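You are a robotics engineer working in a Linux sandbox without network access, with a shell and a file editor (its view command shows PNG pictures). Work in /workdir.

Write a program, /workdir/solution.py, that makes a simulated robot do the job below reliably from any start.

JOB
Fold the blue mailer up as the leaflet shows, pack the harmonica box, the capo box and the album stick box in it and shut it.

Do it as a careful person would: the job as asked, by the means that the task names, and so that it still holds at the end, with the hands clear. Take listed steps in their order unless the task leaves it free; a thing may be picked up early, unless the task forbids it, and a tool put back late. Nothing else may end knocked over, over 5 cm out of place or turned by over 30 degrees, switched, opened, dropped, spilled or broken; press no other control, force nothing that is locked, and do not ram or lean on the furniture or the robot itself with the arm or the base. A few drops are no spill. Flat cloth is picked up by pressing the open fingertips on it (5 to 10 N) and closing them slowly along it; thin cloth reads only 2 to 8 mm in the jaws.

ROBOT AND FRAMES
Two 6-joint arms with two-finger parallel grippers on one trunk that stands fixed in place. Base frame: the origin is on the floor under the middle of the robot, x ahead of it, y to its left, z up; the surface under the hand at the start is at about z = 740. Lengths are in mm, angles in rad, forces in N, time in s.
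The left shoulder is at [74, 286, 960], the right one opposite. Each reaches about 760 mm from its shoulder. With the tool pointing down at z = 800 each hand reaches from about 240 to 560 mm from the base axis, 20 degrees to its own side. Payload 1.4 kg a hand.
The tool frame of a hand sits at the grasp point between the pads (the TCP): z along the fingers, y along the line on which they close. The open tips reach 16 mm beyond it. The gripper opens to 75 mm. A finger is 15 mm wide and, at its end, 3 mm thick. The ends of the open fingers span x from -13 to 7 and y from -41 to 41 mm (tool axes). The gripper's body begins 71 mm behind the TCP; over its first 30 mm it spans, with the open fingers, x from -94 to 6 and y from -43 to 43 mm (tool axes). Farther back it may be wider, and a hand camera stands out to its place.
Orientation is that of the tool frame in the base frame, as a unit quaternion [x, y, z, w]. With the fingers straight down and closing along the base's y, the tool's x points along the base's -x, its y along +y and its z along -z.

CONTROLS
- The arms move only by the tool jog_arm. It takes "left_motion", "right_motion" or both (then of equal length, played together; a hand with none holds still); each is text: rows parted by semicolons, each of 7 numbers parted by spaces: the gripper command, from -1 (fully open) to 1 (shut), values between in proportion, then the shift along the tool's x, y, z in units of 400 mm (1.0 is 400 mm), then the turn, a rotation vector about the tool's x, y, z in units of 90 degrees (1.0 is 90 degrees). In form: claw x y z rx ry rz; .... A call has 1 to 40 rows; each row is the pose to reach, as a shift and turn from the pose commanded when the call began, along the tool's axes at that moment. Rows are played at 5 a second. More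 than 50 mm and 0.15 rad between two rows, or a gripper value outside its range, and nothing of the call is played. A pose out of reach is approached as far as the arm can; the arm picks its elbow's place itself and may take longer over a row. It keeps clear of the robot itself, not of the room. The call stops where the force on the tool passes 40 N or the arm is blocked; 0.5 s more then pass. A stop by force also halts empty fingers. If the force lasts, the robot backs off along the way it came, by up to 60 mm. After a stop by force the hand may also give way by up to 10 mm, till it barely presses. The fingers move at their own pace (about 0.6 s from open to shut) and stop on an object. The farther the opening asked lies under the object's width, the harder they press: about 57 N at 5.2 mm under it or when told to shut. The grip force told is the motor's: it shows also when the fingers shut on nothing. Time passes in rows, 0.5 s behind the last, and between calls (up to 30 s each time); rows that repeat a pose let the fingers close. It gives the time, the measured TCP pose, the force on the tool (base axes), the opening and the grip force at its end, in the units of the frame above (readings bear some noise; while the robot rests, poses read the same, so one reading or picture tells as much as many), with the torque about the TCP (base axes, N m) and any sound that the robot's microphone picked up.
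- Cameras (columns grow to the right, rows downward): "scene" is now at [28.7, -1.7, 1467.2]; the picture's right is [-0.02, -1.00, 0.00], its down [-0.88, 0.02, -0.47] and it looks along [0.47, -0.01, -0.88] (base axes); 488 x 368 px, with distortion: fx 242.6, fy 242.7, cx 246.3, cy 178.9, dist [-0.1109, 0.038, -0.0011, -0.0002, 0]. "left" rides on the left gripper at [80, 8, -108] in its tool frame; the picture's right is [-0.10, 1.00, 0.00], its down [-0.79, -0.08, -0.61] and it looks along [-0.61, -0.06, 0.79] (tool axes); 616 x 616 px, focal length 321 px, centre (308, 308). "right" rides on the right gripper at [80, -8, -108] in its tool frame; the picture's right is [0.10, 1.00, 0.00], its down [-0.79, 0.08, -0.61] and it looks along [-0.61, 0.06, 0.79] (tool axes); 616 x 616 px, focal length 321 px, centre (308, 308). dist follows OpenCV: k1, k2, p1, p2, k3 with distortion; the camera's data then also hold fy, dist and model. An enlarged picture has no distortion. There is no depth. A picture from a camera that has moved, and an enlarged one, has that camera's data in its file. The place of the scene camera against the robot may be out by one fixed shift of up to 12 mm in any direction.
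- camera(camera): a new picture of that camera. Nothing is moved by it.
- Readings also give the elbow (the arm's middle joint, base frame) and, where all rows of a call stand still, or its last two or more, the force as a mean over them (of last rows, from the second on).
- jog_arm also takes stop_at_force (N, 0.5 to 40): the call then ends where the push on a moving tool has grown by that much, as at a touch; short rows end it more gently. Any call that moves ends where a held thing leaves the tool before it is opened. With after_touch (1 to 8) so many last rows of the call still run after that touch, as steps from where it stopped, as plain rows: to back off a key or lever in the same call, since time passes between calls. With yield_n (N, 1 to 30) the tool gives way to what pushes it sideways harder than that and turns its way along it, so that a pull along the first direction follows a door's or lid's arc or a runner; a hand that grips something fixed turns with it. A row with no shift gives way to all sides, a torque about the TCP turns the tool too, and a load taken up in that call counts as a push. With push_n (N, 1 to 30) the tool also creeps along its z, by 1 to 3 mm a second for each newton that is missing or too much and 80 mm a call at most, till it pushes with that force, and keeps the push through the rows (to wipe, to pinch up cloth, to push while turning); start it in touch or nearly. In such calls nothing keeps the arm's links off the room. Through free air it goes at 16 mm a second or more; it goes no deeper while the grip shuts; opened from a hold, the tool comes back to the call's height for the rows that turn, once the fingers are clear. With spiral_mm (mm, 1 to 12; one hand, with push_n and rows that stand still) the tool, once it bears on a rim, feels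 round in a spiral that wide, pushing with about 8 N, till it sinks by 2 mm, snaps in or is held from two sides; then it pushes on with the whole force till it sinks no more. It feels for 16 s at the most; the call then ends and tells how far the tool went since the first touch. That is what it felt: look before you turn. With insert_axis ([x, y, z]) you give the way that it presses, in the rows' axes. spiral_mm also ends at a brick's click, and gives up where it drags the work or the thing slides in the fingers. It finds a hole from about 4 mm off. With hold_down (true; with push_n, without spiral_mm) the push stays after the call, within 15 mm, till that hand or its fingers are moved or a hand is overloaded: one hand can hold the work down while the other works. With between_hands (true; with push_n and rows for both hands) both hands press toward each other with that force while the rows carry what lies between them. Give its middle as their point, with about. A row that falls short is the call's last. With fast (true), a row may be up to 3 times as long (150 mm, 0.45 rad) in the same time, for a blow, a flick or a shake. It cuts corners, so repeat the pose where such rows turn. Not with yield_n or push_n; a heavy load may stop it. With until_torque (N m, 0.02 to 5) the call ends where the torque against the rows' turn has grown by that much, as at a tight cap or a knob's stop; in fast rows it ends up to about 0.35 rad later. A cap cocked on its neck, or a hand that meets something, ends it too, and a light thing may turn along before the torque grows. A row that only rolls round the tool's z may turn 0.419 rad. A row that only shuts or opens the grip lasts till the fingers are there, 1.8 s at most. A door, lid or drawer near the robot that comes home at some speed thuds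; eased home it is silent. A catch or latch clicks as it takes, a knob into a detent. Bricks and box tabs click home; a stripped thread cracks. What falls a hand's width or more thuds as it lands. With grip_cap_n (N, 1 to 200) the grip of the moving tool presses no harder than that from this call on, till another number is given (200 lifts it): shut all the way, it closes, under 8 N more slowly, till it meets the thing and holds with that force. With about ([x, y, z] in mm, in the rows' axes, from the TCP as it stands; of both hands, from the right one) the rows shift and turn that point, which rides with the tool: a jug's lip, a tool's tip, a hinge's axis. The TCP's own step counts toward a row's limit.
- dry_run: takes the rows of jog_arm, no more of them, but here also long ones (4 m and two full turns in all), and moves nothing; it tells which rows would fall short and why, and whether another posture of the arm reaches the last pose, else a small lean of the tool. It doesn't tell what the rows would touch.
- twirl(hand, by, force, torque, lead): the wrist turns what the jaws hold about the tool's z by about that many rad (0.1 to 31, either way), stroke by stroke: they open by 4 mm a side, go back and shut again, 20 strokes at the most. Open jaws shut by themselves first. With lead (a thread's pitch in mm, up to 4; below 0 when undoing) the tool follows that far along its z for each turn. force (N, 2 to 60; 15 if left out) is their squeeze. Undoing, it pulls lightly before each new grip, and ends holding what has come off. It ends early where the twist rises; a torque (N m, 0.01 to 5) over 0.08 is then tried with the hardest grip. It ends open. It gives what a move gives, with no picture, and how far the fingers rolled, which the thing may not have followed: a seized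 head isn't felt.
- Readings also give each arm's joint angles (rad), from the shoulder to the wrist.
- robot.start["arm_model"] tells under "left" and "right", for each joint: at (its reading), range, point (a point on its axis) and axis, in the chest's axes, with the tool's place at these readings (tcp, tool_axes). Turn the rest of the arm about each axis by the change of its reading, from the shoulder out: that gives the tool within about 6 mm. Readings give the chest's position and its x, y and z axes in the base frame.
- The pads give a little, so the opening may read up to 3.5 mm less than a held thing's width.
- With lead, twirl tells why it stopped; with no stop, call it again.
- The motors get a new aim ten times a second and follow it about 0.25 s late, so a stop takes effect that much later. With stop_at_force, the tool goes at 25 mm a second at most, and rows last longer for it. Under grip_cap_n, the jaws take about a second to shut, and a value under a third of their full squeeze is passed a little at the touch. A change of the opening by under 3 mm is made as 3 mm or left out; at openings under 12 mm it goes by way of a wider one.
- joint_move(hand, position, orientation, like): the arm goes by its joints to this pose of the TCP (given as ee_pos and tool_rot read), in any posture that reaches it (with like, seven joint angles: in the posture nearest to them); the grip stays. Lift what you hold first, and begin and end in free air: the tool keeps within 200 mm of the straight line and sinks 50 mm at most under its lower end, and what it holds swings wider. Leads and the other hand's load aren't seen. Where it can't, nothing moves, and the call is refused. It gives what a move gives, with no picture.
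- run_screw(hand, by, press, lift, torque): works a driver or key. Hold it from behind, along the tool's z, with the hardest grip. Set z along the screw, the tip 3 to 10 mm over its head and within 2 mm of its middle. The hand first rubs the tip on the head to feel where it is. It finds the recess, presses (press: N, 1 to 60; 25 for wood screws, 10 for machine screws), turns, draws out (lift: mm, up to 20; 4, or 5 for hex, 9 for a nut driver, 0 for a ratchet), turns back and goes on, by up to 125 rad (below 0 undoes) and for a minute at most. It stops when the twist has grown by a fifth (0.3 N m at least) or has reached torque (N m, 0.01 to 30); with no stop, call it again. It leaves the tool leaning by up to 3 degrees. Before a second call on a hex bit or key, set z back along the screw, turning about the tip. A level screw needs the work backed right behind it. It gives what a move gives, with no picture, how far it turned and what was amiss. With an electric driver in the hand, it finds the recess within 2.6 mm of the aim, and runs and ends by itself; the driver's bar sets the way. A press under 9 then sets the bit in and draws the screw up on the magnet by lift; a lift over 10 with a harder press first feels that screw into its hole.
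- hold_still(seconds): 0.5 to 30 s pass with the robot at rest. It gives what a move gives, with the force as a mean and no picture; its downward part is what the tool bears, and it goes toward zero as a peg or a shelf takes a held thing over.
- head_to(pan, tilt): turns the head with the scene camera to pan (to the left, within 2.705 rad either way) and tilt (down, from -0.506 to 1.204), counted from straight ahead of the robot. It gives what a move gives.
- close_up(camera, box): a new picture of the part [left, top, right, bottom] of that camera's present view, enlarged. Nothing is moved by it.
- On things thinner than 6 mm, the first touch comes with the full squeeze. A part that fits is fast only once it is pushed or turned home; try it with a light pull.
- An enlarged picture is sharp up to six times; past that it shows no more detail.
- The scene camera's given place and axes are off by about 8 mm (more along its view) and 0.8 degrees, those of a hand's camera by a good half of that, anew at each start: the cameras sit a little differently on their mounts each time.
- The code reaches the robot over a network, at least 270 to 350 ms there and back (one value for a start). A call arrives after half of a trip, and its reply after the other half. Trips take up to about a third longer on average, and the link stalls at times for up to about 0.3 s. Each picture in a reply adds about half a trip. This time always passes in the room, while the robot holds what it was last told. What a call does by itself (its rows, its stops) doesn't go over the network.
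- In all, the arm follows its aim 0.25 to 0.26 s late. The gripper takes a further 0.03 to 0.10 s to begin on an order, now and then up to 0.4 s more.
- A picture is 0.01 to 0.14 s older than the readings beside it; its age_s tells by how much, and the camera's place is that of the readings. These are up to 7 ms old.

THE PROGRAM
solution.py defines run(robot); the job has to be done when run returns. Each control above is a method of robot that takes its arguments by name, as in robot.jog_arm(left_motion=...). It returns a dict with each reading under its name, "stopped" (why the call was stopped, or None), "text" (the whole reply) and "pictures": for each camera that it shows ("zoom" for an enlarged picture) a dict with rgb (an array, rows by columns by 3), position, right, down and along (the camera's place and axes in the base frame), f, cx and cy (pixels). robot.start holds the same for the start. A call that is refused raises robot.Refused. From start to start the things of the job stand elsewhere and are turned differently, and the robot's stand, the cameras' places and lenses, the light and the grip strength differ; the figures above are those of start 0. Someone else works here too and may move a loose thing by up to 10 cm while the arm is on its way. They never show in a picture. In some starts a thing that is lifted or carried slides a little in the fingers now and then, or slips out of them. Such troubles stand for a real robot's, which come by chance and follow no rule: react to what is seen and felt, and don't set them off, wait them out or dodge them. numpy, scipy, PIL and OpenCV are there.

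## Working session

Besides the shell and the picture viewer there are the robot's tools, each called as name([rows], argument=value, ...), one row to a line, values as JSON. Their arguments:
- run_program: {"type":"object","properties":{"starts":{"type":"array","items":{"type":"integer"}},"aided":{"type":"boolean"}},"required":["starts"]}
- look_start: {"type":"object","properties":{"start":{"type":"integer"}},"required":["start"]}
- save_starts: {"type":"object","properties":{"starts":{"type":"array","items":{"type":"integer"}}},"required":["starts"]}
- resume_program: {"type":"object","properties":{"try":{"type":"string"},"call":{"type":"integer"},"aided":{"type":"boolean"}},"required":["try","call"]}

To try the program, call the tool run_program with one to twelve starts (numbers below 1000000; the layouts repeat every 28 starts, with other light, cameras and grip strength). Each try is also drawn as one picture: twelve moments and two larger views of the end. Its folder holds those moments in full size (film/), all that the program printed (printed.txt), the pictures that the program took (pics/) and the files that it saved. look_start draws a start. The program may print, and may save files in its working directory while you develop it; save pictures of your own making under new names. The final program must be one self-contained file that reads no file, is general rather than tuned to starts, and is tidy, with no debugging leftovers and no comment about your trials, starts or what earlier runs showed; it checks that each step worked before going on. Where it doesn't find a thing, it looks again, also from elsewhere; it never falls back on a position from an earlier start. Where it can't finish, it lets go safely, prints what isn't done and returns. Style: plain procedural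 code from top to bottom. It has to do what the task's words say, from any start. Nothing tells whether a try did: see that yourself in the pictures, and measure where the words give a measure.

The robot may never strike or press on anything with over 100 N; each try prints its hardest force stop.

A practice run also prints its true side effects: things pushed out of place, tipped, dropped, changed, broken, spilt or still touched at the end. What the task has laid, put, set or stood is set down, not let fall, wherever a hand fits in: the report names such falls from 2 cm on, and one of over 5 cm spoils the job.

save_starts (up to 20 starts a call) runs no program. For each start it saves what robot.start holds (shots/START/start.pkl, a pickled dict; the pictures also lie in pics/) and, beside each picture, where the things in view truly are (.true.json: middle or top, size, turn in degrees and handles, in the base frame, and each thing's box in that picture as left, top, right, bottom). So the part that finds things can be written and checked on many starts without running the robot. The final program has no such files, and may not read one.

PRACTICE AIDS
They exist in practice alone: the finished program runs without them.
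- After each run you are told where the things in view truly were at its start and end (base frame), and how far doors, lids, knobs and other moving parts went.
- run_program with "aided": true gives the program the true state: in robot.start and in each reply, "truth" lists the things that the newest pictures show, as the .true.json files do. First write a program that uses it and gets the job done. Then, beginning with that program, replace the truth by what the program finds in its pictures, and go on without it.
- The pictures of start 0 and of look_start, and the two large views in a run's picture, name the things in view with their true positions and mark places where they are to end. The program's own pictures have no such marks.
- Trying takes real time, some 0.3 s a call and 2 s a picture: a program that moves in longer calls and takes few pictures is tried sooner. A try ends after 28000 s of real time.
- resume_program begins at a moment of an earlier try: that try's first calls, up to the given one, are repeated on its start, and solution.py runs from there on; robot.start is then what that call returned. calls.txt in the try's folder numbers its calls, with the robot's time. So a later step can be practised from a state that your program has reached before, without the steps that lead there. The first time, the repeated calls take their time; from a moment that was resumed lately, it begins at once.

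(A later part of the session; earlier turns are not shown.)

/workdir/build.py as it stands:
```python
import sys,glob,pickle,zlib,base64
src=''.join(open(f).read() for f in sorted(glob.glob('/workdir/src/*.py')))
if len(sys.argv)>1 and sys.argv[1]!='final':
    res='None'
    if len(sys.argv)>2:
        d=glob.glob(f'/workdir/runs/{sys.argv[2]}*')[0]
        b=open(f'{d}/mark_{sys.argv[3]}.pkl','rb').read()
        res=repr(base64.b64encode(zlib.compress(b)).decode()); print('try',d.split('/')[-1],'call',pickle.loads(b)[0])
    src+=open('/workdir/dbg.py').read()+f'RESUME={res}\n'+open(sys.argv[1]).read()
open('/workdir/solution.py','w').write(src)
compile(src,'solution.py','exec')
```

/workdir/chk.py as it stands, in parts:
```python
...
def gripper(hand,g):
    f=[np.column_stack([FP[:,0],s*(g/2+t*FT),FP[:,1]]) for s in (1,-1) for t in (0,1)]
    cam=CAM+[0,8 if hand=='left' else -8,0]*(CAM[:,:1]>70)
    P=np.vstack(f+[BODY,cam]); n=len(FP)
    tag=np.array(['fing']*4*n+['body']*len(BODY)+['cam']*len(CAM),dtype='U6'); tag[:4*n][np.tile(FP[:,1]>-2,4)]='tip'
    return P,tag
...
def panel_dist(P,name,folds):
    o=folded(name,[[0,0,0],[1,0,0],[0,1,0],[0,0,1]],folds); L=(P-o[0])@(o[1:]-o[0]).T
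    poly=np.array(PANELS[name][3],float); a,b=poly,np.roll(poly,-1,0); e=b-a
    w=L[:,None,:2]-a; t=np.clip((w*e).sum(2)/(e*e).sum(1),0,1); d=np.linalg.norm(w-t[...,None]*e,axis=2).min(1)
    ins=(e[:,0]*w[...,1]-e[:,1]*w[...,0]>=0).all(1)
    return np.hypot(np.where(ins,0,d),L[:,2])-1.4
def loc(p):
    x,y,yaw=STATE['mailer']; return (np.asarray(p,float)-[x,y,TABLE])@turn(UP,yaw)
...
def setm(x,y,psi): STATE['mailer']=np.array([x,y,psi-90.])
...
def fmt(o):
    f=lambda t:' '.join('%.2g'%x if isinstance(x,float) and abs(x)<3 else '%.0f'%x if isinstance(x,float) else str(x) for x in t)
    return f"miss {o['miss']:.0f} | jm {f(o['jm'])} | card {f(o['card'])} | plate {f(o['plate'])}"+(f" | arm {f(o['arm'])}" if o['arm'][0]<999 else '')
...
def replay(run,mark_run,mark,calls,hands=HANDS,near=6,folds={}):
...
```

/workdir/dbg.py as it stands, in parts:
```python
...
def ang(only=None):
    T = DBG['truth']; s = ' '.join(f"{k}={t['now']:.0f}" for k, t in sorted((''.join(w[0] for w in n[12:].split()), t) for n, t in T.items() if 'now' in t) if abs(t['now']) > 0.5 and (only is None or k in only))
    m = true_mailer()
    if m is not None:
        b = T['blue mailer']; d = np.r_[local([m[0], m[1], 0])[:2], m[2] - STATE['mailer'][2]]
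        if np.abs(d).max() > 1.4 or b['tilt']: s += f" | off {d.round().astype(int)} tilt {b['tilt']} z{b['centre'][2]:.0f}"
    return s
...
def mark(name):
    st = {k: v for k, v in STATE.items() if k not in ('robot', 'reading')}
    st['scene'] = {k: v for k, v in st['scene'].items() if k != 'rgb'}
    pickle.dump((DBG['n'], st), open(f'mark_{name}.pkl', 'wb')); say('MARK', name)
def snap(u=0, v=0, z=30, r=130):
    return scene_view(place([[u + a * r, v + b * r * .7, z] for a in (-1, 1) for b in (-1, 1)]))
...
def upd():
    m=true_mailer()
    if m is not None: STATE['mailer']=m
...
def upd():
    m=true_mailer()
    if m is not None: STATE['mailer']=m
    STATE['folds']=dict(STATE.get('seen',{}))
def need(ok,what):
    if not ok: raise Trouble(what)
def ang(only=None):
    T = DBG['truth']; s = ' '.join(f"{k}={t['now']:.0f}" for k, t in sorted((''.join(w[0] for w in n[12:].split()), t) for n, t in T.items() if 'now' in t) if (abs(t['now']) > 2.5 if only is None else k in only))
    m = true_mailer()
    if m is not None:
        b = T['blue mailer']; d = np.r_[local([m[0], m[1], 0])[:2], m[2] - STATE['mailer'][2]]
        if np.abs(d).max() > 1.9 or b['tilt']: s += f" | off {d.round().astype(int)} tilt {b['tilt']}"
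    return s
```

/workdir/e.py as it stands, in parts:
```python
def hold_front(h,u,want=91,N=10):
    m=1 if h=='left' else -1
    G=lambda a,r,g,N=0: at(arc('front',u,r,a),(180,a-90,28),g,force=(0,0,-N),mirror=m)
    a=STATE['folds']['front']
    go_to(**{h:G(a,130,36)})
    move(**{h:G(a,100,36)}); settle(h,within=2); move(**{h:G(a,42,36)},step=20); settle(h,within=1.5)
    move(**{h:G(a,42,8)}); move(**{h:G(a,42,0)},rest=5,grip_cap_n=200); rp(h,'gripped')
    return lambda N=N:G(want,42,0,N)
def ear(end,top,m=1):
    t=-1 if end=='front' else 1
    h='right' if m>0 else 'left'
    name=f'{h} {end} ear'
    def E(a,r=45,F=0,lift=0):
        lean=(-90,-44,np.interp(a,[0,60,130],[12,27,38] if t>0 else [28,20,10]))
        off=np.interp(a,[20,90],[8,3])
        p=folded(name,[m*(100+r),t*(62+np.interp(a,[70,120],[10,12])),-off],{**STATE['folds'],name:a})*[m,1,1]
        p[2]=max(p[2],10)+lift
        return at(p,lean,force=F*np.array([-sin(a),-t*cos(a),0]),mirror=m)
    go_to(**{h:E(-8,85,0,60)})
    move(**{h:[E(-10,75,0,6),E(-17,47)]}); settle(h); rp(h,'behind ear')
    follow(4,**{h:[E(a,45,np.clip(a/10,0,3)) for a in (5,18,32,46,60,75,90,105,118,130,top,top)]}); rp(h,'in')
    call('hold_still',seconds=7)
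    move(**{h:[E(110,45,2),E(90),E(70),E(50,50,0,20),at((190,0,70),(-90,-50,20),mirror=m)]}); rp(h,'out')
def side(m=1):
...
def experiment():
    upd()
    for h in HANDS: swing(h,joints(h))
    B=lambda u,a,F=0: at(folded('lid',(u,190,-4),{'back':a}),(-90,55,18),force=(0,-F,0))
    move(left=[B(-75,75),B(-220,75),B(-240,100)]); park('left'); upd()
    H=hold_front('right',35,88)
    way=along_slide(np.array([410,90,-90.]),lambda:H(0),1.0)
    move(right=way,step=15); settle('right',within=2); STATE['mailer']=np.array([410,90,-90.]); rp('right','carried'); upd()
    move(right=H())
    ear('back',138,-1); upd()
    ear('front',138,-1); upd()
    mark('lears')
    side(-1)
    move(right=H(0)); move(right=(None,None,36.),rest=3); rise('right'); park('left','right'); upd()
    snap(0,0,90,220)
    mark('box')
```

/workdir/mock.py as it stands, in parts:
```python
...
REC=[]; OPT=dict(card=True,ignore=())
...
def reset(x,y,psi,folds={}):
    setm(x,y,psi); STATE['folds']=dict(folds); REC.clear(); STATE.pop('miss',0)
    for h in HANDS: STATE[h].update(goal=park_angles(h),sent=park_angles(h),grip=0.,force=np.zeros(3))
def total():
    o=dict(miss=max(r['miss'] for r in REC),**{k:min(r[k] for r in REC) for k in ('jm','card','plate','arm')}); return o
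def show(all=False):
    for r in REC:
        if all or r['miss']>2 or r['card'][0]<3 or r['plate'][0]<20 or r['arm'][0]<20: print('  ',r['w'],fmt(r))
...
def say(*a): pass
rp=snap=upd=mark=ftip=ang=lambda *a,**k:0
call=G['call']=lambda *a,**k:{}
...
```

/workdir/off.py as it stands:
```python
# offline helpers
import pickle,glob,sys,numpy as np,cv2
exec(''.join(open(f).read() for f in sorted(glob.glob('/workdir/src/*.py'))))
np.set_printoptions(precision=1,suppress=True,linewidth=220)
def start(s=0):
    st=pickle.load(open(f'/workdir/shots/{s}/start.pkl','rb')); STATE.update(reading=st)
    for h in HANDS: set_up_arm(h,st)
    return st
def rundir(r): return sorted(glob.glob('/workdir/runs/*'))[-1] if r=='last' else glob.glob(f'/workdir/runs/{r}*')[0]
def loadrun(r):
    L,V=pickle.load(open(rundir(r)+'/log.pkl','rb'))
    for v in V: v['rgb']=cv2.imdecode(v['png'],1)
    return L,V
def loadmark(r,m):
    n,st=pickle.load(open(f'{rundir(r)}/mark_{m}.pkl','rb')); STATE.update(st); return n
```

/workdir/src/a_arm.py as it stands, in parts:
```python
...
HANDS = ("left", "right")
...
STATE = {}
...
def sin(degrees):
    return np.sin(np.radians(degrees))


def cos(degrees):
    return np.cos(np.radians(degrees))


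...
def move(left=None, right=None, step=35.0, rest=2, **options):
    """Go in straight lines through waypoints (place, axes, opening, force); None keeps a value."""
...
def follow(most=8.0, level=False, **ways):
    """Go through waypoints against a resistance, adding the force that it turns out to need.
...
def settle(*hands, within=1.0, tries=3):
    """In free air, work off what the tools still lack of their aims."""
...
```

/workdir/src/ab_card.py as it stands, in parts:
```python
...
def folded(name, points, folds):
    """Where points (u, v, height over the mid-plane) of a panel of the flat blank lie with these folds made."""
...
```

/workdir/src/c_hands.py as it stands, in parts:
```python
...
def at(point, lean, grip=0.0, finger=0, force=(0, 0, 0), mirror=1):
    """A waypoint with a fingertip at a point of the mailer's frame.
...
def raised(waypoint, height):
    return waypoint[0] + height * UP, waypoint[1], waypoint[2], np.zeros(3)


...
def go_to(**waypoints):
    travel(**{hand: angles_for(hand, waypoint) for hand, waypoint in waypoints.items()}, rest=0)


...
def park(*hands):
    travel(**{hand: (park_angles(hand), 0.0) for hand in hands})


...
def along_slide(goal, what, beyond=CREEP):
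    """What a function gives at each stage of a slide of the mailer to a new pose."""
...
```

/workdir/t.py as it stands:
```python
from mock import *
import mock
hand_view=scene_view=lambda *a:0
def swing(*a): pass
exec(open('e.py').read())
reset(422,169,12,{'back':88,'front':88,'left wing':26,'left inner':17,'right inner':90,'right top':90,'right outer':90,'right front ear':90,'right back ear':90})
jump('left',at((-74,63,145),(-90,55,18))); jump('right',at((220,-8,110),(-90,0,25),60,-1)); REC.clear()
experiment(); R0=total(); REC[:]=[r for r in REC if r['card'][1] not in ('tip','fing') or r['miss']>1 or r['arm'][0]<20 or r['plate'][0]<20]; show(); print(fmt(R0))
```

```bash
cd /workdir && sed -i "s/hold_front('right',35,88)/hold_front('right',-55,88)/; s/\[410,90,-90.\]/[435,90,-93.]/g; s/lean=(-90,-44,np.interp(a,\[0,60,130\],\[12,27,38\] if t>0 else \[28,20,10\]))/lean=(-90,-48,np.interp(a,[0,60,130],[14,29,40] if t>0 else [20,20,16]))/; s/B(-220,75),B(-240,100)\]/B(-220,75),B(-260,110)]/" e.py && python3 t.py; python3 build.py e.py 047 side
```

```text
   follow:283 miss 0 | jm 0.78 5 | card 2.7 body left wing | plate 117 cam* | arm 132 body* body
   follow:283 miss 0 | jm 0.73 3 | card -0.02 body left wing | plate 119 cam* | arm 119 body* body
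   follow:283 miss 0 | jm 0.71 3 | card -0.17 body left wing | plate 121 cam | arm 109 body* body
   follow:283 miss 0 | jm 0.69 3 | card -0.5 body left wing | plate 125 cam | arm 101 body* body
   follow:283 miss 0 | jm 0.71 3 | card -1.2 body left wing | plate 129 cam | arm 97 body* body
   follow:283 miss 0 | jm 0.71 3 | card -1.2 body left wing | plate 129 cam | arm 97 body* body
   ear:23 miss 0 | jm 0.62 5 | card -0.5 body left wing | plate 120 cam | arm 117 body* body
   follow:283 miss 0 | jm 0.7 5 | card -1.1 body left wing | plate 112 cam* | arm 139 body* body
   follow:283 miss 0 | jm 0.71 5 | card 0.41 body left wing | plate 110 cam* | arm 128 body* body
   follow:283 miss 0 | jm 0.71 5 | card -1.1 body left wing | plate 106 cam* | arm 118 body* body
   follow:283 miss 0 | jm 0.72 5 | card -1.3 body left wing | plate 101 cam* | arm 111 body* body
   follow:283 miss 0 | jm 0.72 5 | card -1.4 body left wing | plate 95 cam* | arm 107 body* body
   follow:283 miss 0 | jm 0.72 5 | card -1.4 body left wing | plate 95 cam* | arm 107 body* body
   ear:23 miss 0 | jm 0.62 5 | card -0.063 body left wing | plate 109 cam | arm 125 body body
   follow:283 miss 0 | jm 0.69 3 | card 2.3 body left wing | plate 99 cam* | arm 62 fing body
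   follow:283 miss 0 | jm 0.64 3 | card 2.5 body left wing | plate 99 cam* | arm 71 fing* body
   side:39 miss 0 | jm 0.64 3 | card 2.1 body left wing | plate 102 cam* | arm 75 body body
   side:39 miss 0 | jm 0.65 3 | card 1.8 body left wing | plate 105 cam | arm 72 body body
   side:39 miss 0 | jm 0.66 3 | card 1.7 body left wing | plate 106 cam | arm 69 body body
   side:39 miss 0 | jm 0.68 3 | card 1.9 body left wing | plate 107 cam | arm 63 body body
   side:39 miss 0 | jm 0.69 3 | card 2 body left wing | plate 108 cam | arm 55 body body
   side:44 miss 0 | jm 0.7 3 | card 1.5 body left wing | plate 105 cam* | arm 54 body body
   side:44 miss 0 | jm 0.7 3 | card 1.5 body left wing | plate 98 cam* | arm 55 body body
   side:44 miss 0 | jm 0.7 3 | card 1.5 body left wing | plate 92 cam* | arm 55 body body
   side:46 miss 0 | jm 0.7 3 | card 1.5 body left wing | plate 92 cam* | arm 55 body body
   side:48 miss 0 | jm 0.7 3 | card 1.5 body left wing | plate 78 cam* | arm 52 body body
   side:48 miss 0 | jm 0.71 3 | card 2 body left wing | plate 106 cam | arm 53 body body
   side:48 miss 0 | jm 0.71 3 | card 2 body left wing | plate 104 cam | arm 53 body body
miss 0 | jm 0.16 4 | card -1.4 tip front | plate 48 cam | arm 38 tip body
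try 047_start0 call 305
```

resume_program(try="047_start0", call=305, aided=true)

```text
start 0: the program ran to its end; ended at 836 s after 86 calls; force stops 0; side effects: none; picture: runs/048_start0/film.png
truly, at the start (base frame, mm): blue mailer middle [405.0, 129.0, 741.0], turned -77.0 degrees; harmonica box middle [435.0, -346.0, 756.0], turned 162.0 degrees; blue mailer inside top [409.0, 130.0, 743.0], turned -77.0 degrees; capo box middle [457.0, -277.0, 756.0], turned 162.0 degrees; album stick box middle [479.0, -209.0, 756.0], turned 162.0 degrees; blue mailer front wall middle [312.0, 107.0, 741.0], turned to 0.0 degrees (shut 90.0, open 0.0); blue mailer right front ear middle [342.0, -15.0, 741.0], turned to -0.0 degrees (shut 90.0, open 0.0); order board middle [457.0, -277.0, 744.0], turned 162.0 degrees; blue mailer right inner wall middle [455.0, -84.0, 741.0], turned to 0.0 degrees (shut 90.0, open 0.0); blue mailer right wall top middle [446.0, -46.0, 741.0], turned to 0.0 degrees (shut 90.0, open 0.0); blue mailer left front ear middle [284.0, 231.0, 741.0], turned to -0.0 degrees (shut 90.0, open 0.0); blue mailer right outer wall middle [437.0, -7.0, 741.0], turned to -0.0 degrees (shut 90.0, open 0.0); blue mailer left outer wall middle [373.0, 265.0, 741.0], turned to -0.0 degrees (shut 90.0, open 0.0); blue mailer back wall middle [498.0, 151.0, 741.0], turned to -0.0 degrees (shut 90.0, open 0.0); blue mailer right back ear middle [525.0, 28.0, 741.0], turned to 0.0 degrees (shut 90.0, open 0.0); blue mailer left wall top middle [364.0, 304.0, 741.0], turned to 0.0 degrees (shut 90.0, open 0.0)
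truly, at the end (base frame, mm): blue mailer middle [452.0, 87.0, 741.0], turned -98.0 degrees; harmonica box middle [435.0, -346.0, 756.0], turned 162.0 degrees; blue mailer inside top [456.0, 87.0, 743.0], turned -98.0 degrees; capo box middle [457.0, -277.0, 756.0], turned 162.0 degrees; album stick box middle [479.0, -209.0, 756.0], turned 162.0 degrees; blue mailer left inner wall middle [482.0, 302.0, 754.0], turned to 21.4 degrees (shut 90.0, open 0.0); purple mini plug middle [542.0, 607.0, 754.0], turned 90.0 degrees; order board middle [457.0, -277.0, 744.0], turned 162.0 degrees; red mini plug middle [542.0, 639.0, 754.0], turned 90.0 degrees; blue mailer left wall top middle [477.0, 265.0, 742.0], turned to -1.5 degrees (shut 90.0, open 0.0); green mini plug middle [542.0, 671.0, 754.0], turned 90.0 degrees; blue mailer left front ear middle [433.0, 193.0, 777.0], turned to 85.7 degrees (shut 90.0, open 0.0); blue mailer left lid wing middle [522.0, 196.0, 872.0], turned to 21.2 degrees (shut 90.0, open 0.0); blue mailer left outer wall middle [471.0, 226.0, 742.0], turned to 0.1 degrees (shut 90.0, open 0.0); blue mailer left back ear middle [505.0, 194.0, 777.0], turned to 59.2 degrees (shut 90.0, open 0.0)
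truly, parts that move: blue mailer front wall turns from 90 (shut) to 0 (open) degrees: 0 at the start, 0 to 91 on the way, 89.7 at the end; blue mailer right front ear turns from 90 (shut) to 0 (open) degrees: -0 at the start, -0 to 90 on the way, 89.5 at the end; blue mailer right inner wall turns from 90 (shut) to 0 (open) degrees: 0 at the start, 0 to 128.1 on the way, 87.9 at the end; blue mailer right wall top turns from 90 (shut) to 0 (open) degrees: 0 at the start, 0 to 91.7 on the way, 91.5 at the end; blue mailer left front ear turns from 90 (shut) to 0 (open) degrees: -0 at the start, -0.7 to 144.2 on the way, 85.7 at the end; blue mailer right outer wall turns from 90 (shut) to 0 (open) degrees: -0 at the start, -0 to 90.3 on the way, 89.6 at the end; blue mailer left outer wall turns from 90 (shut) to 0 (open) degrees: -0 at the start, -0 to 0.2 on the way, 0.1 at the end; blue mailer back wall turns from 90 (shut) to 0 (open) degrees: -0 at the start, -0 to 88.3 on the way, 88.1 at the end
```

```bash
cd /workdir && cat $(ls -d runs/* | tail -1)/out.txt | grep -v STOP | sed 's/ rbe=90//; s/ rfe=90//; s/ riw=88 row=90 rwt=92//'
```

```text
[319] gripped r tip [ 55.4 -61.3  44.2] err [ 0.4 -0.6  0.9] F [0 0 0] op 2  | bw=88 fw=88 llw=26
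[322] carried r tip [ 55.9 -60.5  42.6] err [ 0.9 -0.1 -0.8] F [ 2 -2 -1] op 2  | bw=88 fw=88 llw=26 | off [-1  0  0] tilt 1
[327] behind ear l tip [-143.    80.2   13.4] err [-0.4 -0.6 -0.4] F [ 1  1 -1] op 0  | bw=88 fw=88 liw=17 llw=26
[339] in l tip [-73.9  35.7  21.7] err [-5.3  8.5  4.4] F [-4 -3  3] op 0  | bw=87 fw=88 lbe=124 liw=17 llw=39 | off [ 4  5 -3] tilt 0
[341] out l tip [-192.8    0.7   69.4] err [-2.9  0.8 -0.6] F [ 1 -2  1] op 0  | bw=88 fw=88 lbe=74 liw=17 llw=26 | off [ 3  6 -3] tilt 0
[344] behind ear l tip [-142.2  -80.2   13.4] err [ 0.4  0.6 -0.3] F [ 1 -1  0] op 0  | bw=88 fw=88 lbe=74 liw=17
[356] in l tip [-67.6 -30.5  15.9] err [ 1.  -3.3 -1.5] F [-2  1 -1] op 0  | bw=87 fw=88 lbe=80 lfe=144 liw=17 llw=26
[358] out l tip [-193.     0.3   71.3] err [-3.   0.3  1.3] F [ 1 -1  1] op 0  | bw=88 fw=88 lbe=63 lfe=86 liw=17 llw=22
[358] MARK lears
[365] up l tip [-46.7 -11.7 142.4] err [ 3.2 -3.7 -0.1] F [-1  2 -1] op 40  | bw=88 fw=88 lbe=64 lfe=86 llw=22
[367] outside l tip [-198.6    9.8   82.3] err [ 0.  -2.2 -3.1] F [ 1 -2  0] op 55  | bw=88 fw=88 lbe=64 lfe=86 liw=21 llw=22
[367] MARK lup
[373] half l tip [-81.7  12.   41.6] err [-1.2 -0.  -0.2] F [0 0 2] op 55  | bw=88 fw=88 lbe=57 lfe=86 llw=21
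[373] MARK lhalf
[378] 14 l tip [-99.5  12.6  22.2] err [-1.5  0.6  0.1] F [-1 -2  1] op 14  | bw=88 fw=88 lbe=59 lfe=86 liw=21 llw=21
[379] 6 l tip [-101.7    9.1   14.3] err [-3.2 -2.8 -2.7] F [-1 -3  6] op 14  | bw=88 fw=89 lbe=59 lfe=85 liw=21 llw=21
[380] 15 l tip [-101.6    9.6   13.5] err [-3.1 -2.4 -2.5] F [-1 -7 17] op 14  | bw=88 fw=89 lbe=59 lfe=86 liw=21 llw=21
[381] 24 l tip [-102.7   10.3   12.4] err [-4.2 -1.7 -3.1] F [-2 -9 26] op 14  | bw=88 fw=90 lbe=59 lfe=86 liw=21 llw=21
[382] shut l tip [-106.3   11.1   12.3] err [-7.8 -0.9 -3.2] F [-3 -9 26] op 1  | bw=88 fw=90 lbe=59 lfe=84 liw=21 llw=21
[386] away l tip [-190.5   -8.6  109.4] err [-1.5 -0.6 -0.5] F [ 0 -2 -1] op 60  | bw=88 fw=90 lbe=59 lfe=86 liw=21 llw=21 | off [-1  0  1] tilt 1
[391] MARK box
```

```bash
cd /workdir && python3 - <<'E'
from chk import *
start(0)
replay('048','047','side',range(359,366),hands=('left',),near=10,folds={'left inner':17,'back':88,'front':88})
E
ls runs/048_start0/film; grep -n "" runs/048_start0/calls.txt | sed -n '358,368p' | cut -c1-120
```

```text
359 {'left inner': 17.1, 'back': 87.6, 'front': 88.4, 'left wing': 21.6, 'right top': 91.6, 'left back ear': 63.1, 'right outer': 89.6, 'right front ear': 89.5, 'right inner': 87.9, 'right back ear': 89.5, 'left front ear': 85.7}
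   left tips [array([-276.1,   -5.1,   69.9]), array([-249.2,   -5.4,  102.1])] z [ 75.  19. -63.] lag [ -4.  36. -35.  43.  11. -19.]
   arms (np.float64(257.75516039507653), np.str_('tip'), np.str_('body'))
360 {'left inner': 17.1, 'back': 87.6, 'front': 88.4, 'left wing': 21.6, 'right top': 91.6, 'left back ear': 63.1, 'right outer': 89.6, 'right front ear': 89.5, 'right inner': 87.9, 'right back ear': 89.5, 'left front ear': 85.7}
   left tips [array([-262. ,   -9.6,    5.6]), array([-236.1,   -9.4,   38.6])] z [ 78.  13. -61.] lag [  2.  13. -11. -17. -18.  -8.]
   arms (np.float64(266.38222757016104), np.str_('tip'), np.str_('body'))
361 {'left inner': 17.1, 'back': 87.6, 'front': 88.4, 'left wing': 21.6, 'right top': 91.6, 'left back ear': 63.1, 'right outer': 89.6, 'right front ear': 89.5, 'right inner': 87.9, 'right back ear': 89.5, 'left front ear': 85.7}
   left tips [array([-261.4,   -8.7,    5.1]), array([-235.5,   -8.7,   38.2])] z [ 78.  14. -61.] lag [  2. -25.   7. -11. -18.   9.]
   arms (np.float64(266.3811753348618), np.str_('tip'), np.str_('body'))
362 {'left inner': 17.1, 'back': 87.6, 'front': 88.4, 'left wing': 21.6, 'right top': 91.6, 'left back ear': 63.1, 'right outer': 89.6, 'right front ear': 89.5, 'right inner': 87.9, 'right back ear': 89.5, 'left front ear': 85.7}
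   left tips [array([-262. ,   -7.2,    9.3]), array([-236.2,   -7.2,   42.4])] z [ 78.  14. -61.] lag [  2. -28.  -2.   2. -17.   9.]
   arms (np.float64(265.2234025731273), np.str_('tip'), np.str_('body'))
363 {'left inner': 17.1, 'back': 87.7, 'front': 88.4, 'left wing': 21.6, 'right top': 91.6, 'left back ear': 63.1, 'right outer': 89.6, 'right front ear': 89.5, 'right inner': 87.9, 'right back ear': 89.5, 'left front ear': 85.7}
   left tips [array([-260.9,   -9.2,    7.6]), array([-235.1,   -9. ,   40.7])] z [ 78.  14. -61.] lag [  2. -28.   5. -12. -17.   8.]
   arms (np.float64(264.9739996114593), np.str_('tip'), np.str_('body'))
364 {'left inner': 17.1, 'back': 87.7, 'front': 88.4, 'left wing': 21.6, 'right top': 91.6, 'left back ear': 63.1, 'right outer': 89.6, 'right front ear': 89.5, 'right inner': 87.9, 'right back ear': 89.5, 'left front ear': 85.7}
   left tips [array([-236.1,  -11.7,    4.3]), array([-210.2,  -11. ,   37.4])] z [ 78.  13. -61.] lag [  7. -22.   4. -17. -18.   4.]
       left inner 2.2 fing [-252.4   -6.    18.2] tool [-7.5 20.  -4.5]
   arms (np.float64(243.91927687978364), np.str_('tip'), np.str_('body'))
365 {'left inner': 17.1, 'back': 87.6, 'front': 88.5, 'left wing': 21.6, 'right top': 91.6, 'left back ear': 63.7, 'right outer': 89.6, 'right front ear': 89.5, 'right inner': 87.9, 'right back ear': 89.5, 'left front ear': 85.7}
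   left tips [array([-58.8,  -9.7, 125.7]), array([-33.3,  -9.9, 159.1])] z [ 72.  43. -55.] lag [  4. -19.   6. -11.  13.   5.]
   arms (np.float64(36.105205506887295), np.str_('tip'), np.str_('body'))
00_594s.png
01_626s.png
02_626s.png
03_662s.png
04_697s.png
05_697s.png
06_734s.png
07_734s.png
08_778s.png
09_820s.png
10_820s.png
11_836s.png
358:358 762.5 s jog_arm
359:359 765.1 s jog_arm
360:360 766.7 s jog_arm
361:361 767.9 s jog_arm
362:362 769.2 s jog_arm
363:363 770.4 s jog_arm
364:364 772.4 s jog_arm
365:365 778.4 s jog_arm
366:366 782.2 s hold_still
367:367 785.2 s jog_arm
368:368 788.6 s jog_arm
```

View /workdir/runs/048_start0/film.png

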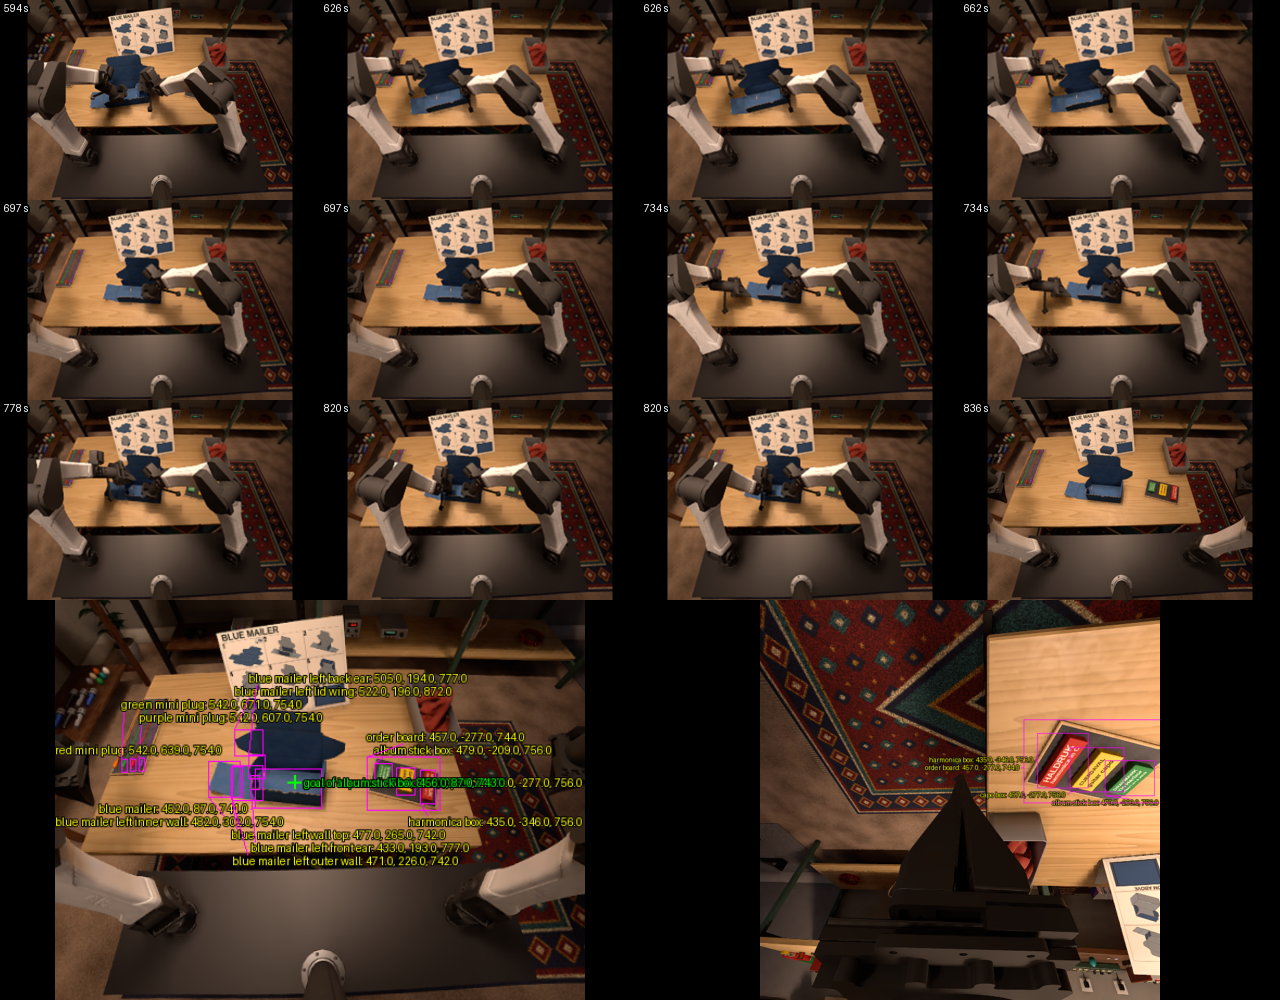

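```bash
cd /workdir && cat > t3.py <<'E'
from chk import *
start(0); setm(435,90,0)
def cl(w,h='right'):
    P,tag=gripper(h,w[2]); P=loc(w[0]+P@w[1].T)
    return P,tag
def ev(end,a,lean,r,z,other,wing=28,back=80):
    t=-1 if end=='front' else 1; name=f'right {end} ear'; oname='right %s ear'%('back' if t<0 else 'front')
    F={'back':back,'front':90,'right wing':wing,name:a,oname:other,'right inner':20}
    p=folded(name,[100+r,t*(59+z),-4],F)
    P,tag=cl(at(p,lean))
    o=min((panel_dist(P,n,F).min(),n) for n in ('right wing','lid','back','front'))
    d2=panel_dist(P,oname,F).min()
    # how far the hand must go toward the ear before touching, and where
    o3=folded(name,[[0,0,0],[1,0,0],[0,1,0],[0,0,1]],F); L=(P-o3[0])@(o3[1:]-o3[0]).T
    ins=(L[:,0]>100)&(L[:,0]<154.4)&(t*L[:,1]>62)&(t*L[:,1]<128-np.maximum(L[:,0]-130,0)*.56)
    i=np.where(ins,L[:,2],-999).argmax()
    return o[0],o[1],d2,P[tag!='tip',2].min(),t*L[i,1]-59,L[i,0]-100,L[i,2]
for end,other in (('back',0),('back',85),('front',0),('front',85)):
    print(end,'other ear',other)
    for a in (-15,40,90,115,140):
        res=[]
        for az in (-130,-110,-90,-70,-50):
          for T in range(10,66,8):
            for p in range(8,58,8):
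                o,n,d2,zt,zc,rc,pen=ev(end,a,(az,-T,p),46,18,other)
                if zc<32 and zt>8: res.append((min(o,d2+4,14),az,T,p,o,n,d2,zc,rc))
        res.sort(reverse=True)
        print('  a',a,' | '.join('%d,%d,%d: %.0f %s, %.0f'%(r[1],r[2],r[3],r[4],r[5][-4:],r[6]) for r in [x for x in res if x[1]==-90][:4]+[x for x in res if x[1]!=-90][:2]))
E
python3 t3.py
```

```text
back other ear 0
  a -15 -90,58,24: 40 back, 45 | -90,58,16: 40 back, 61 | -90,58,8: 41 back, 80 | -90,50,40: 29 wing, 16 | -50,58,24: 43 back, 129 | -50,58,16: 43 back, 129
  a 40 -90,58,40: 44 back, 44 | -90,58,32: 43 back, 48 | -90,58,24: 41 wing, 56 | -90,58,16: 38 wing, 67 | -50,58,40: 39 wing, 82 | -50,58,32: 35 wing, 87
  a 90 -90,58,40: 32 wing, 13 | -90,58,32: 22 wing, 26 | -90,58,24: 14 wing, 38 | -90,50,40: 21 wing, 14 | -70,58,48: 25 wing, 27 | -70,58,40: 15 wing, 39
  a 115 -90,58,40: 15 wing, 6 | -90,10,48: 9 ront, 8 | -90,18,48: 8 ront, 4 | -90,50,40: 8 wing, 7 | -110,10,40: 10 ront, 6 | -110,10,32: 10 wing, 16
  a 140 -90,10,48: 12 ront, 11 | -90,18,48: 10 ront, 7 | -90,26,48: 9 ront, 2 | -90,50,48: 10 ront, 1 | -110,10,40: 10 ront, 12 | -110,18,40: 6 ront, 4
back other ear 85
  a -15 -90,58,24: 40 back, 83 | -90,58,16: 40 back, 83 | -90,58,8: 41 back, 84 | -90,50,40: 29 wing, 63 | -50,58,24: 43 back, 85 | -50,58,16: 43 back, 85
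  a 40 -90,58,40: 44 back, 44 | -90,58,32: 43 back, 45 | -90,58,24: 41 wing, 45 | -90,58,16: 38 wing, 45 | -50,58,40: 39 wing, 46 | -50,58,32: 35 wing, 47
  a 90 -90,58,24: 14 wing, 10 | -90,58,32: 22 wing, 8 | -90,50,32: 10 wing, 7 | -90,58,40: 32 wing, 6 | -70,58,40: 15 wing, 11 | -110,58,8: 19 wing, 11
  a 115 -90,10,48: 9 ront, -1 | -90,34,40: 6 wing, -1 | -90,58,32: 3 wing, -1 | -90,18,40: 6 wing, -1 | -110,10,32: 10 wing, 4 | -110,10,40: 10 ront, 4
  a 140 -90,10,48: 12 ront, -0 | -90,18,48: 10 ront, -1 | -90,50,48: 10 ront, -1 | -90,26,48: 9 ront, -1 | -110,10,40: 10 ront, 1 | -130,18,32: 4 ront, 6
front other ear 0
  a -15 -90,58,32: 43 ront, 127 | -90,58,24: 43 ront, 117 | -90,58,16: 43 ront, 100 | -90,50,40: 42 ront, 129 | -70,58,32: 42 ront, 100 | -70,34,48: 42 ront, 129
  a 40 -90,58,32: 38 ront, 85 | -90,58,24: 39 ront, 81 | -90,58,16: 39 ront, 69 | -90,58,8: 40 ront, 55 | -50,58,32: 19 wing, 40 | -50,50,40: 32 wing, 54
  a 90 -90,58,32: 29 ront, 62 | -90,58,24: 24 wing, 49 | -90,58,16: 17 wing, 35 | -90,50,40: 21 ront, 68 | -70,50,40: 19 wing, 48 | -70,42,40: 18 wing, 50
  a 115 -90,58,32: 13 ront, 56 | -90,58,24: 10 wing, 40 | -90,50,32: 9 ront, 57 | -90,34,24: 8 wing, 48 | -70,50,40: 16 wing, 39 | -110,58,8: 19 wing, 42
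  a 140 -90,50,16: 7 wing, 23 | -90,42,16: 7 wing, 26 | -90,58,16: 6 wing, 22 | -90,58,24: 2 ront, 39 | -70,58,32: 9 wing, 15 | -70,50,32: 5 ront, 18
front other ear 85
  a -15 -90,58,32: 43 ront, 85 | -90,58,24: 43 ront, 85 | -90,58,16: 43 ront, 84 | -90,50,40: 42 ront, 86 | -70,58,32: 42 ront, 84 | -70,34,48: 42 ront, 85
  a 40 -90,58,32: 38 ront, 48 | -90,58,24: 39 ront, 47 | -90,58,16: 39 ront, 46 | -90,58,8: 40 ront, 45 | -50,58,32: 19 wing, 45 | -50,50,40: 32 wing, 46
  a 90 -90,58,32: 29 ront, 14 | -90,58,24: 24 wing, 13 | -90,58,16: 17 wing, 12 | -90,50,40: 21 ront, 14 | -70,50,40: 19 wing, 13 | -70,42,40: 18 wing, 13
  a 115 -90,58,32: 13 ront, 15 | -90,58,24: 10 wing, 11 | -90,50,32: 9 ront, 15 | -90,34,24: 8 wing, 10 | -70,50,40: 16 wing, 11 | -110,58,8: 19 wing, 11
  a 140 -90,50,16: 7 wing, 9 | -90,42,16: 7 wing, 8 | -90,58,16: 6 wing, 9 | -90,58,24: 2 ront, 18 | -70,58,32: 9 wing, 8 | -70,50,32: 5 ront, 9
```

```bash
cd /workdir && python3 - <<'E'
s=open('e.py').read()
s=s.replace("lean=(-90,-48,np.interp(a,[0,60,130],[14,29,40] if t>0 else [20,20,16]))",
"lean=(-90,-np.interp(a,[90,140],[56,51]),np.interp(a,[0,40,90,140],[20,32,39,46] if t>0 else [18,22,22,18]))")
s=s.replace("np.interp(a,[70,120],[10,12])","14").replace("E(-17,47)","E(-17,48)").replace("E(a,45,np.clip(a/10,0,3))","E(a,46,np.clip(a/10,0,3))")
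s=s.replace("    mark('lears')\n","    mark('lears'); need(min(STATE['folds']['left back ear'],STATE['folds']['left front ear'])>78,'ears')\n")
s=s.replace("go_to(**{h:E(-8,85,0,60)})","go_to(**{h:E(-8,85,0,50)})").replace("E(50,50,0,20),at((190,0,70),(-90,-50,20),mirror=m)","E(55,52,0,10),at((190,0,70),(-90,-52,20),mirror=m)")
open('e.py','w').write(s)
s=open('mock.py').read()
s+="need=lambda *a:0\n"
open('mock.py','w').write(s)
s=open('t.py').read()
s=s.replace("show();","REC[:]=[r for r in REC if 'side' not in r['w']]; show();")
open('t.py','w').write(s)
E
sed -i "s/'right front ear':90,/'right front ear':90,'left back ear':0,'left front ear':0,/" t.py; python3 t.py; python3 build.py e.py 047 side
```

```text
   ear:20 miss 0 | jm 0.53 5 | card -1.3 body left inner | plate 209 cam | arm 200 body body
   follow:283 miss 0 | jm 0.54 5 | card -1.3 body left inner | plate 188 cam* | arm 196 body body
   follow:283 miss 0 | jm 0.56 5 | card -1.2 body left inner | plate 144 cam* | arm 185 body body
   follow:283 miss 0 | jm 0.59 5 | card -0.11 body left inner | plate 131 cam* | arm 176 body* body
   follow:283 miss 0 | jm 0.61 5 | card 2.3 body left inner | plate 121 cam* | arm 166 body* body
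   follow:283 miss 0 | jm 0.58 4 | card 2.1 body left front ear | plate 117 cam* | arm 125 body* body
   follow:283 miss 0 | jm 0.51 4 | card -0.037 body left front ear | plate 117 j4 | arm 113 body* body
   follow:283 miss 0 | jm 0.47 4 | card -0.83 body left front ear | plate 115 j4 | arm 103 body* body
   follow:283 miss 0 | jm 0.45 4 | card -0.9 body left wing | plate 115 j4 | arm 97 body* body
   follow:283 miss 0 | jm 0.45 4 | card -0.9 body left wing | plate 115 j4 | arm 97 body* body
   ear:23 miss 0 | jm 0.55 4 | card 2.1 body left front ear | plate 120 cam* | arm 122 body* body
   follow:283 miss 0 | jm 0.52 5 | card 2.9 body left inner | plate 87 cam | arm 185 tip* body
   follow:283 miss 0 | jm 0.6 5 | card 1.6 body left wing | plate 105 cam* | arm 136 body* body
   follow:283 miss 0 | jm 0.63 5 | card -0.48 body left wing | plate 101 cam* | arm 125 body* body
   follow:283 miss 0 | jm 0.66 5 | card -1 body left wing | plate 96 cam* | arm 115 body* body
   follow:283 miss 0 | jm 0.67 5 | card -0.52 body left wing | plate 91 cam* | arm 110 body* body
   follow:283 miss 0 | jm 0.67 5 | card -0.52 body left wing | plate 91 cam* | arm 110 body* body
   ear:23 miss 0 | jm 0.55 5 | card 0.89 body left wing | plate 105 cam* | arm 133 body body
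   follow:283 miss 0 | jm 0.69 3 | card 2.3 body left wing | plate 99 cam* | arm 62 fing body
   follow:283 miss 0 | jm 0.64 3 | card 2.5 body left wing | plate 99 cam* | arm 71 fing* body
miss 0 | jm 0.16 4 | card -1.4 tip front | plate 54 cam | arm 38 tip body
try 047_start0 call 305
```

```bash
cd /workdir && sed -i "s/-np.interp(a,\[90,140\],\[56,51\])/-np.interp(a,[20,90,140],[45,55,54])/" e.py && python3 t.py | grep -v wing; python3 build.py e.py 047 side
```

```text
   follow:283 miss 0 | jm 0.57 4 | card 2.1 body left front ear | plate 117 cam* | arm 125 body* body
   follow:283 miss 0 | jm 0.49 4 | card 0.013 body left front ear | plate 116 j4 | arm 114 body* body
   ear:23 miss 0 | jm 0.54 4 | card 1.8 body left front ear | plate 120 cam* | arm 123 body* body
miss 0 | jm 0.16 4 | card -1.4 tip front | plate 50 cam | arm 38 tip body
try 047_start0 call 305
```

resume_program(try="047_start0", call=305, aided=true)

```text
start 0: the program ran to its end; ended at 840 s after 88 calls; force stops 0; side effects: none; picture: runs/049_start0/film.png
truly, at the start (base frame, mm): blue mailer middle [405.0, 129.0, 741.0], turned -77.0 degrees; harmonica box middle [435.0, -346.0, 756.0], turned 162.0 degrees; blue mailer inside top [409.0, 130.0, 743.0], turned -77.0 degrees; capo box middle [457.0, -277.0, 756.0], turned 162.0 degrees; album stick box middle [479.0, -209.0, 756.0], turned 162.0 degrees; blue mailer front wall middle [312.0, 107.0, 741.0], turned to 0.0 degrees (shut 90.0, open 0.0); blue mailer right front ear middle [342.0, -15.0, 741.0], turned to -0.0 degrees (shut 90.0, open 0.0); order board middle [457.0, -277.0, 744.0], turned 162.0 degrees; blue mailer right inner wall middle [455.0, -84.0, 741.0], turned to 0.0 degrees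 (shut 90.0, open 0.0); blue mailer right wall top middle [446.0, -46.0, 741.0], turned to 0.0 degrees (shut 90.0, open 0.0); blue mailer left front ear middle [284.0, 231.0, 741.0], turned to -0.0 degrees (shut 90.0, open 0.0); blue mailer right outer wall middle [437.0, -7.0, 741.0], turned to -0.0 degrees (shut 90.0, open 0.0); blue mailer left outer wall middle [373.0, 265.0, 741.0], turned to -0.0 degrees (shut 90.0, open 0.0); blue mailer back wall middle [498.0, 151.0, 741.0], turned to -0.0 degrees (shut 90.0, open 0.0); blue mailer right back ear middle [525.0, 28.0, 741.0], turned to 0.0 degrees (shut 90.0, open 0.0); blue mailer left wall top middle [364.0, 304.0, 741.0], turned to 0.0 degrees (shut 90.0, open 0.0)
truly, at the end (base frame, mm): blue mailer middle [455.0, 89.0, 741.0], turned -96.0 degrees; harmonica box middle [435.0, -346.0, 756.0], turned 162.0 degrees; blue mailer inside top [459.0, 89.0, 743.0], turned -96.0 degrees; capo box middle [457.0, -277.0, 756.0], turned 162.0 degrees; album stick box middle [479.0, -209.0, 756.0], turned 162.0 degrees; purple mini plug middle [542.0, 607.0, 754.0], turned 90.0 degrees; red mini plug middle [542.0, 639.0, 754.0], turned 90.0 degrees; order board middle [457.0, -277.0, 744.0], turned 162.0 degrees; blue mailer left wall top middle [466.0, 189.0, 815.0], turned to 89.8 degrees (shut 90.0, open 0.0); green mini plug middle [542.0, 671.0, 754.0], turned 90.0 degrees; blue mailer left lid wing middle [499.0, 174.0, 873.0], turned to 96.1 degrees (shut 90.0, open 0.0); blue mailer left outer wall middle [466.0, 192.0, 778.0], turned to 89.6 degrees (shut 90.0, open 0.0); blue mailer left inner wall middle [465.0, 185.0, 779.0], turned to 89.7 degrees (shut 90.0, open 0.0); blue mailer left back ear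 middle [499.0, 185.0, 777.0], turned to 89.5 degrees (shut 90.0, open 0.0)
truly, parts that move: blue mailer front wall turns from 90 (shut) to 0 (open) degrees: 0 at the start, 0 to 88.9 on the way, 88.9 at the end; blue mailer right front ear turns from 90 (shut) to 0 (open) degrees: -0 at the start, -0 to 89.5 on the way, 89.5 at the end; blue mailer right inner wall turns from 90 (shut) to 0 (open) degrees: 0 at the start, 0 to 87.9 on the way, 87.9 at the end; blue mailer right wall top turns from 90 (shut) to 0 (open) degrees: 0 at the start, 0 to 91.7 on the way, 91.5 at the end; blue mailer left front ear turns from 90 (shut) to 0 (open) degrees: -0 at the start, -0.7 to 143.3 on the way, 89.5 at the end; blue mailer right outer wall turns from 90 (shut) to 0 (open) degrees: -0 at the start, -0 to 89.6 on the way, 89.6 at the end; blue mailer left outer wall turns from 90 (shut) to 0 (open) degrees: -0 at the start, -0 to 90.4 on the way, 89.6 at the end; blue mailer back wall turns from 90 (shut) to 0 (open) degrees: -0 at the start, -0 to 88.7 on the way, 88.7 at the end
```

```bash
cd /workdir && cat $(ls -d runs/* | tail -1)/out.txt | grep -v STOP | sed 's/ rbe=90//; s/ rfe=90//; s/ riw=88 row=90 rwt=92//'
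```

```text
[320] gripped r tip [ 54.2 -59.3  47.3] err [-0.8  1.3  3.9] F [-1  1  0] op 2  | bw=88 fw=88 | off [-1  3  1] tilt 1
[324] carried r tip [ 52.7 -58.8  45.6] err [-2.3  1.7  2.2] F [0 1 3] op 2  | bw=88 fw=88 | off [-3  5  0] tilt 1
[330] behind ear l tip [-142.4   81.4   17.6] err [ 1.2  0.2 -0.1] F [ 0  0 -2] op 0  | fw=88 liw=17 llw=26
[342] in l tip [-69.8  29.4  19.7] err [-2.   2.9  0.3] F [-1 -1  1] op 0  | bw=89 fw=89 lbe=140
[344] out l tip [-190.9   -0.2   69.1] err [-0.9 -0.2 -0.9] F [ 1 -1  1] op 0  | fw=89 lbe=83 liw=17
[347] behind ear l tip [-143.8  -80.5   17.6] err [-0.2  0.6 -0.3] F [ 0  1 -1] op 0  | fw=89 lbe=83 liw=17
[359] in l tip [-68.7 -27.9  18.2] err [-0.9 -1.5 -1. ] F [-2  2 -2] op 0  | bw=89 fw=89 lbe=83 lfe=143
[361] out l tip [-192.1    0.3   70. ] err [-2.1  0.3 -0. ] F [ 1 -1  1] op 0  | fw=89 lbe=83 lfe=85 liw=17
[361] MARK lears
[366] up l tip [-53.2  -6.2 145.6] err [-3.3  1.8  3. ] F [-3  1  1] op 40  | fw=89 l=-3 liw=33 llw=154 low=90 lwt=6 | off [ 2  2 -1] tilt 0
[368] outside l tip [-199.2   10.7   83.4] err [-0.6 -1.3 -2. ] F [ 1 -2  0] op 55  | fw=89 lbe=84 lfe=85 liw=23 low=48 | off [ 2  2 -1] tilt 0
[368] MARK lup
[374] half l tip [-78.8   5.3  36.4] err [ 1.8 -6.7 -5.4] F [-1  0  1] op 55  | fw=89 lbe=90 lfe=90 liw=110 llw=112 low=90 lwt=19 | off [ 2  3 -1] tilt 0
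[374] MARK lhalf
[378]   >> stopped in row 4 (left hand): the held thing left the tool; the commanded pose is now the measured one
[380] 14 l tip [-95.1  13.2  24.1] err [2.9 1.2 2. ] F [ 0 -3  3] op 15  | fw=89 lbe=90 lfe=90 liw=124 low=90 lwt=50 | off [ 2  4 -1] tilt 0
[381] 6 l tip [-97.7  14.2  21.8] err [0.8 2.3 4.8] F [-1 -7 13] op 12  | fw=89 lbe=90 lfe=90 liw=110 low=90 lwt=67 | off [ 2  4 -1] tilt 0
[382] 15 l tip [-98.3  14.4  20.5] err [0.2 2.4 4.5] F [ -2 -10  23] op 12  | fw=89 lbe=90 lfe=90 liw=108 low=90 lwt=70 | off [ 3  5 -1] tilt 0
[383] 24 l tip [-99.   13.2  16.7] err [-0.5  1.2  1.2] F [ -2 -12  30] op 12  | fw=88 lbe=90 lfe=90 liw=108 low=90 lwt=70 | off [ 3  5 -1] tilt 0
[384] shut l tip [-99.3  15.6  18.2] err [-0.8  3.6  2.7] F [ -2 -11  29] op 9  | fw=88 lbe=90 lfe=90 liw=106 low=90 lwt=74 | off [ 2  7 -1] tilt 0
[385]   >> heard: click, click
[388] away l tip [-191.1   -8.9  107.6] err [-2.1 -0.9 -2.4] F [ 0 -2 -1] op 61  | fw=88 lfe=90 liw=90 llw=96 low=90 lwt=90 | off [ 2  7 -1] tilt 0
[393] MARK box
```

```bash
cd /workdir && cp e.py old/e_left049.py
python3 - <<'E'
src=open('/workdir/e.py').read()
hf=src[:src.index('def ear')]
open('/workdir/e.py','w').write(hf+'''def wing(top,m=1):
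    h='right' if m>0 else 'left'; name=h+' wing'
    def E(a,r=52,F=0):
        lean=(-90,-np.interp(a,[0,90,155],[55,55,45]),np.interp(a,[0,90,155],[18,32,50]))
        p=folded(name,[m*(92+r),198,-4],{**STATE['folds'],name:a})*[m,1,1]
        return at(p,lean,force=F*np.array([-sin(a),-cos(a),0]),mirror=m)
    go_to(**{h:raised(E(10,110),30)})
    move(**{h:[E(-15,95),E(-22,54)]}); settle(h,within=2); rp(h,'behind wing')
    STATE['verbose']=('l','rlw','llw','bw')
    follow(4,**{h:[E(a,52,np.clip(a/10,0,2.4)) for a in (5,20,36,52,68,84,100,115,130,143,top,top)]}); STATE['verbose']=0
    call('hold_still',seconds=6)
    move(**{h:[E(120,52,1),E(95),E(70),E(55,60),at((190,0,170),(-90,-50,20),mirror=m)]}); rp(h,'out')
def flap(top,m=1):
    h='right' if m>0 else 'left'
    def G(a,r,g,N=0,L=0):
        F={**STATE['folds'],'flap':a,'lid':L}
        return at(folded('flap',[50,245.5+r,0],F),(0,F['back']-90+L+a,33),g,force=(0,0,-N),mirror=m)
    L=STATE['folds'].get('lid',0)
    go_to(**{h:G(0,95,40,0,L)}); settle(h,within=2); move(**{h:G(0,32,40,0,L)},step=20); settle(h,within=2)
    move(**{h:G(0,32,8,0,L)}); move(**{h:G(0,32,0,0,L)},rest=5); rp(h,'flap gripped')
    for a in (30,60,90,top):
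        move(**{h:[G(b,32,0) for b in (a-20,a-10,a)]}); rp(h,a)
    call('hold_still',seconds=5)
    back=0.66*top-9
    move(**{h:[G(b,32,0) for b in np.linspace(top,back,5)]}); move(**{h:G(back,32,25)},rest=3); move(**{h:G(back,100,25)}); rp(h,'out')
def experiment():
    upd(); STATE['folds'].update({'left wing':96}); STATE['seen']['left wing']=96
    H=hold_front('left',-55,88)
    way=along_slide(np.array([410,70,-90.]),lambda:H(0),1.0)
    move(left=way,step=15); settle('left',within=2); STATE['mailer']=np.array([410,70,-90.]); rp('left','carried'); upd()
    move(left=H())
    wing(154); upd(); mark('wings')
    flap(112); upd()
    move(left=H(0)); move(left=(None,None,30.),rest=3); move(left=at((-120,-70,130),(180,0,28),30)); park('left','right'); upd()
    snap(0,0,110,200); say(ang())
    mark('flap')
''')
E
cat > t.py <<'E'
from mock import *
import mock
hand_view=scene_view=lambda *a:0
def swing(*a): pass
exec(open('e.py').read())
BOX={'back':88,'front':88,'left wing':96,**{f'{s} {n}':90 for s in HANDS for n in ('inner','top','outer','front ear','back ear')}}
STATE['seen']={}
reset(455,89,-6,BOX)
experiment(); R0=total(); REC[:]=[r for r in REC if r['card'][1] not in ('tip','fing') or r['miss']>1 or r['arm'][0]<20 or r['plate'][0]<20]; show(); print(fmt(R0))
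E
python3 t.py; python3 build.py e.py 049 box
```

```text
try 049_start0 call 393Traceback (most recent call last):
  File "/workdir/t.py", line 9, in <module>
    experiment(); R0=total(); REC[:]=[r for r in REC if r['card'][1] not in ('tip','fing') or r['miss']>1 or r['arm'][0]<20 or r['plate'][0]<20]; show(); print(fmt(R0))
    ~~~~~~~~~~^^
  File "<string>", line 41, in experiment
  File "<string>", line 27, in flap
  File "<string>", line 687, in go_to
  File "<string>", line 682, in angles_for
off.Trouble: a place is out of the right hand's reach
```

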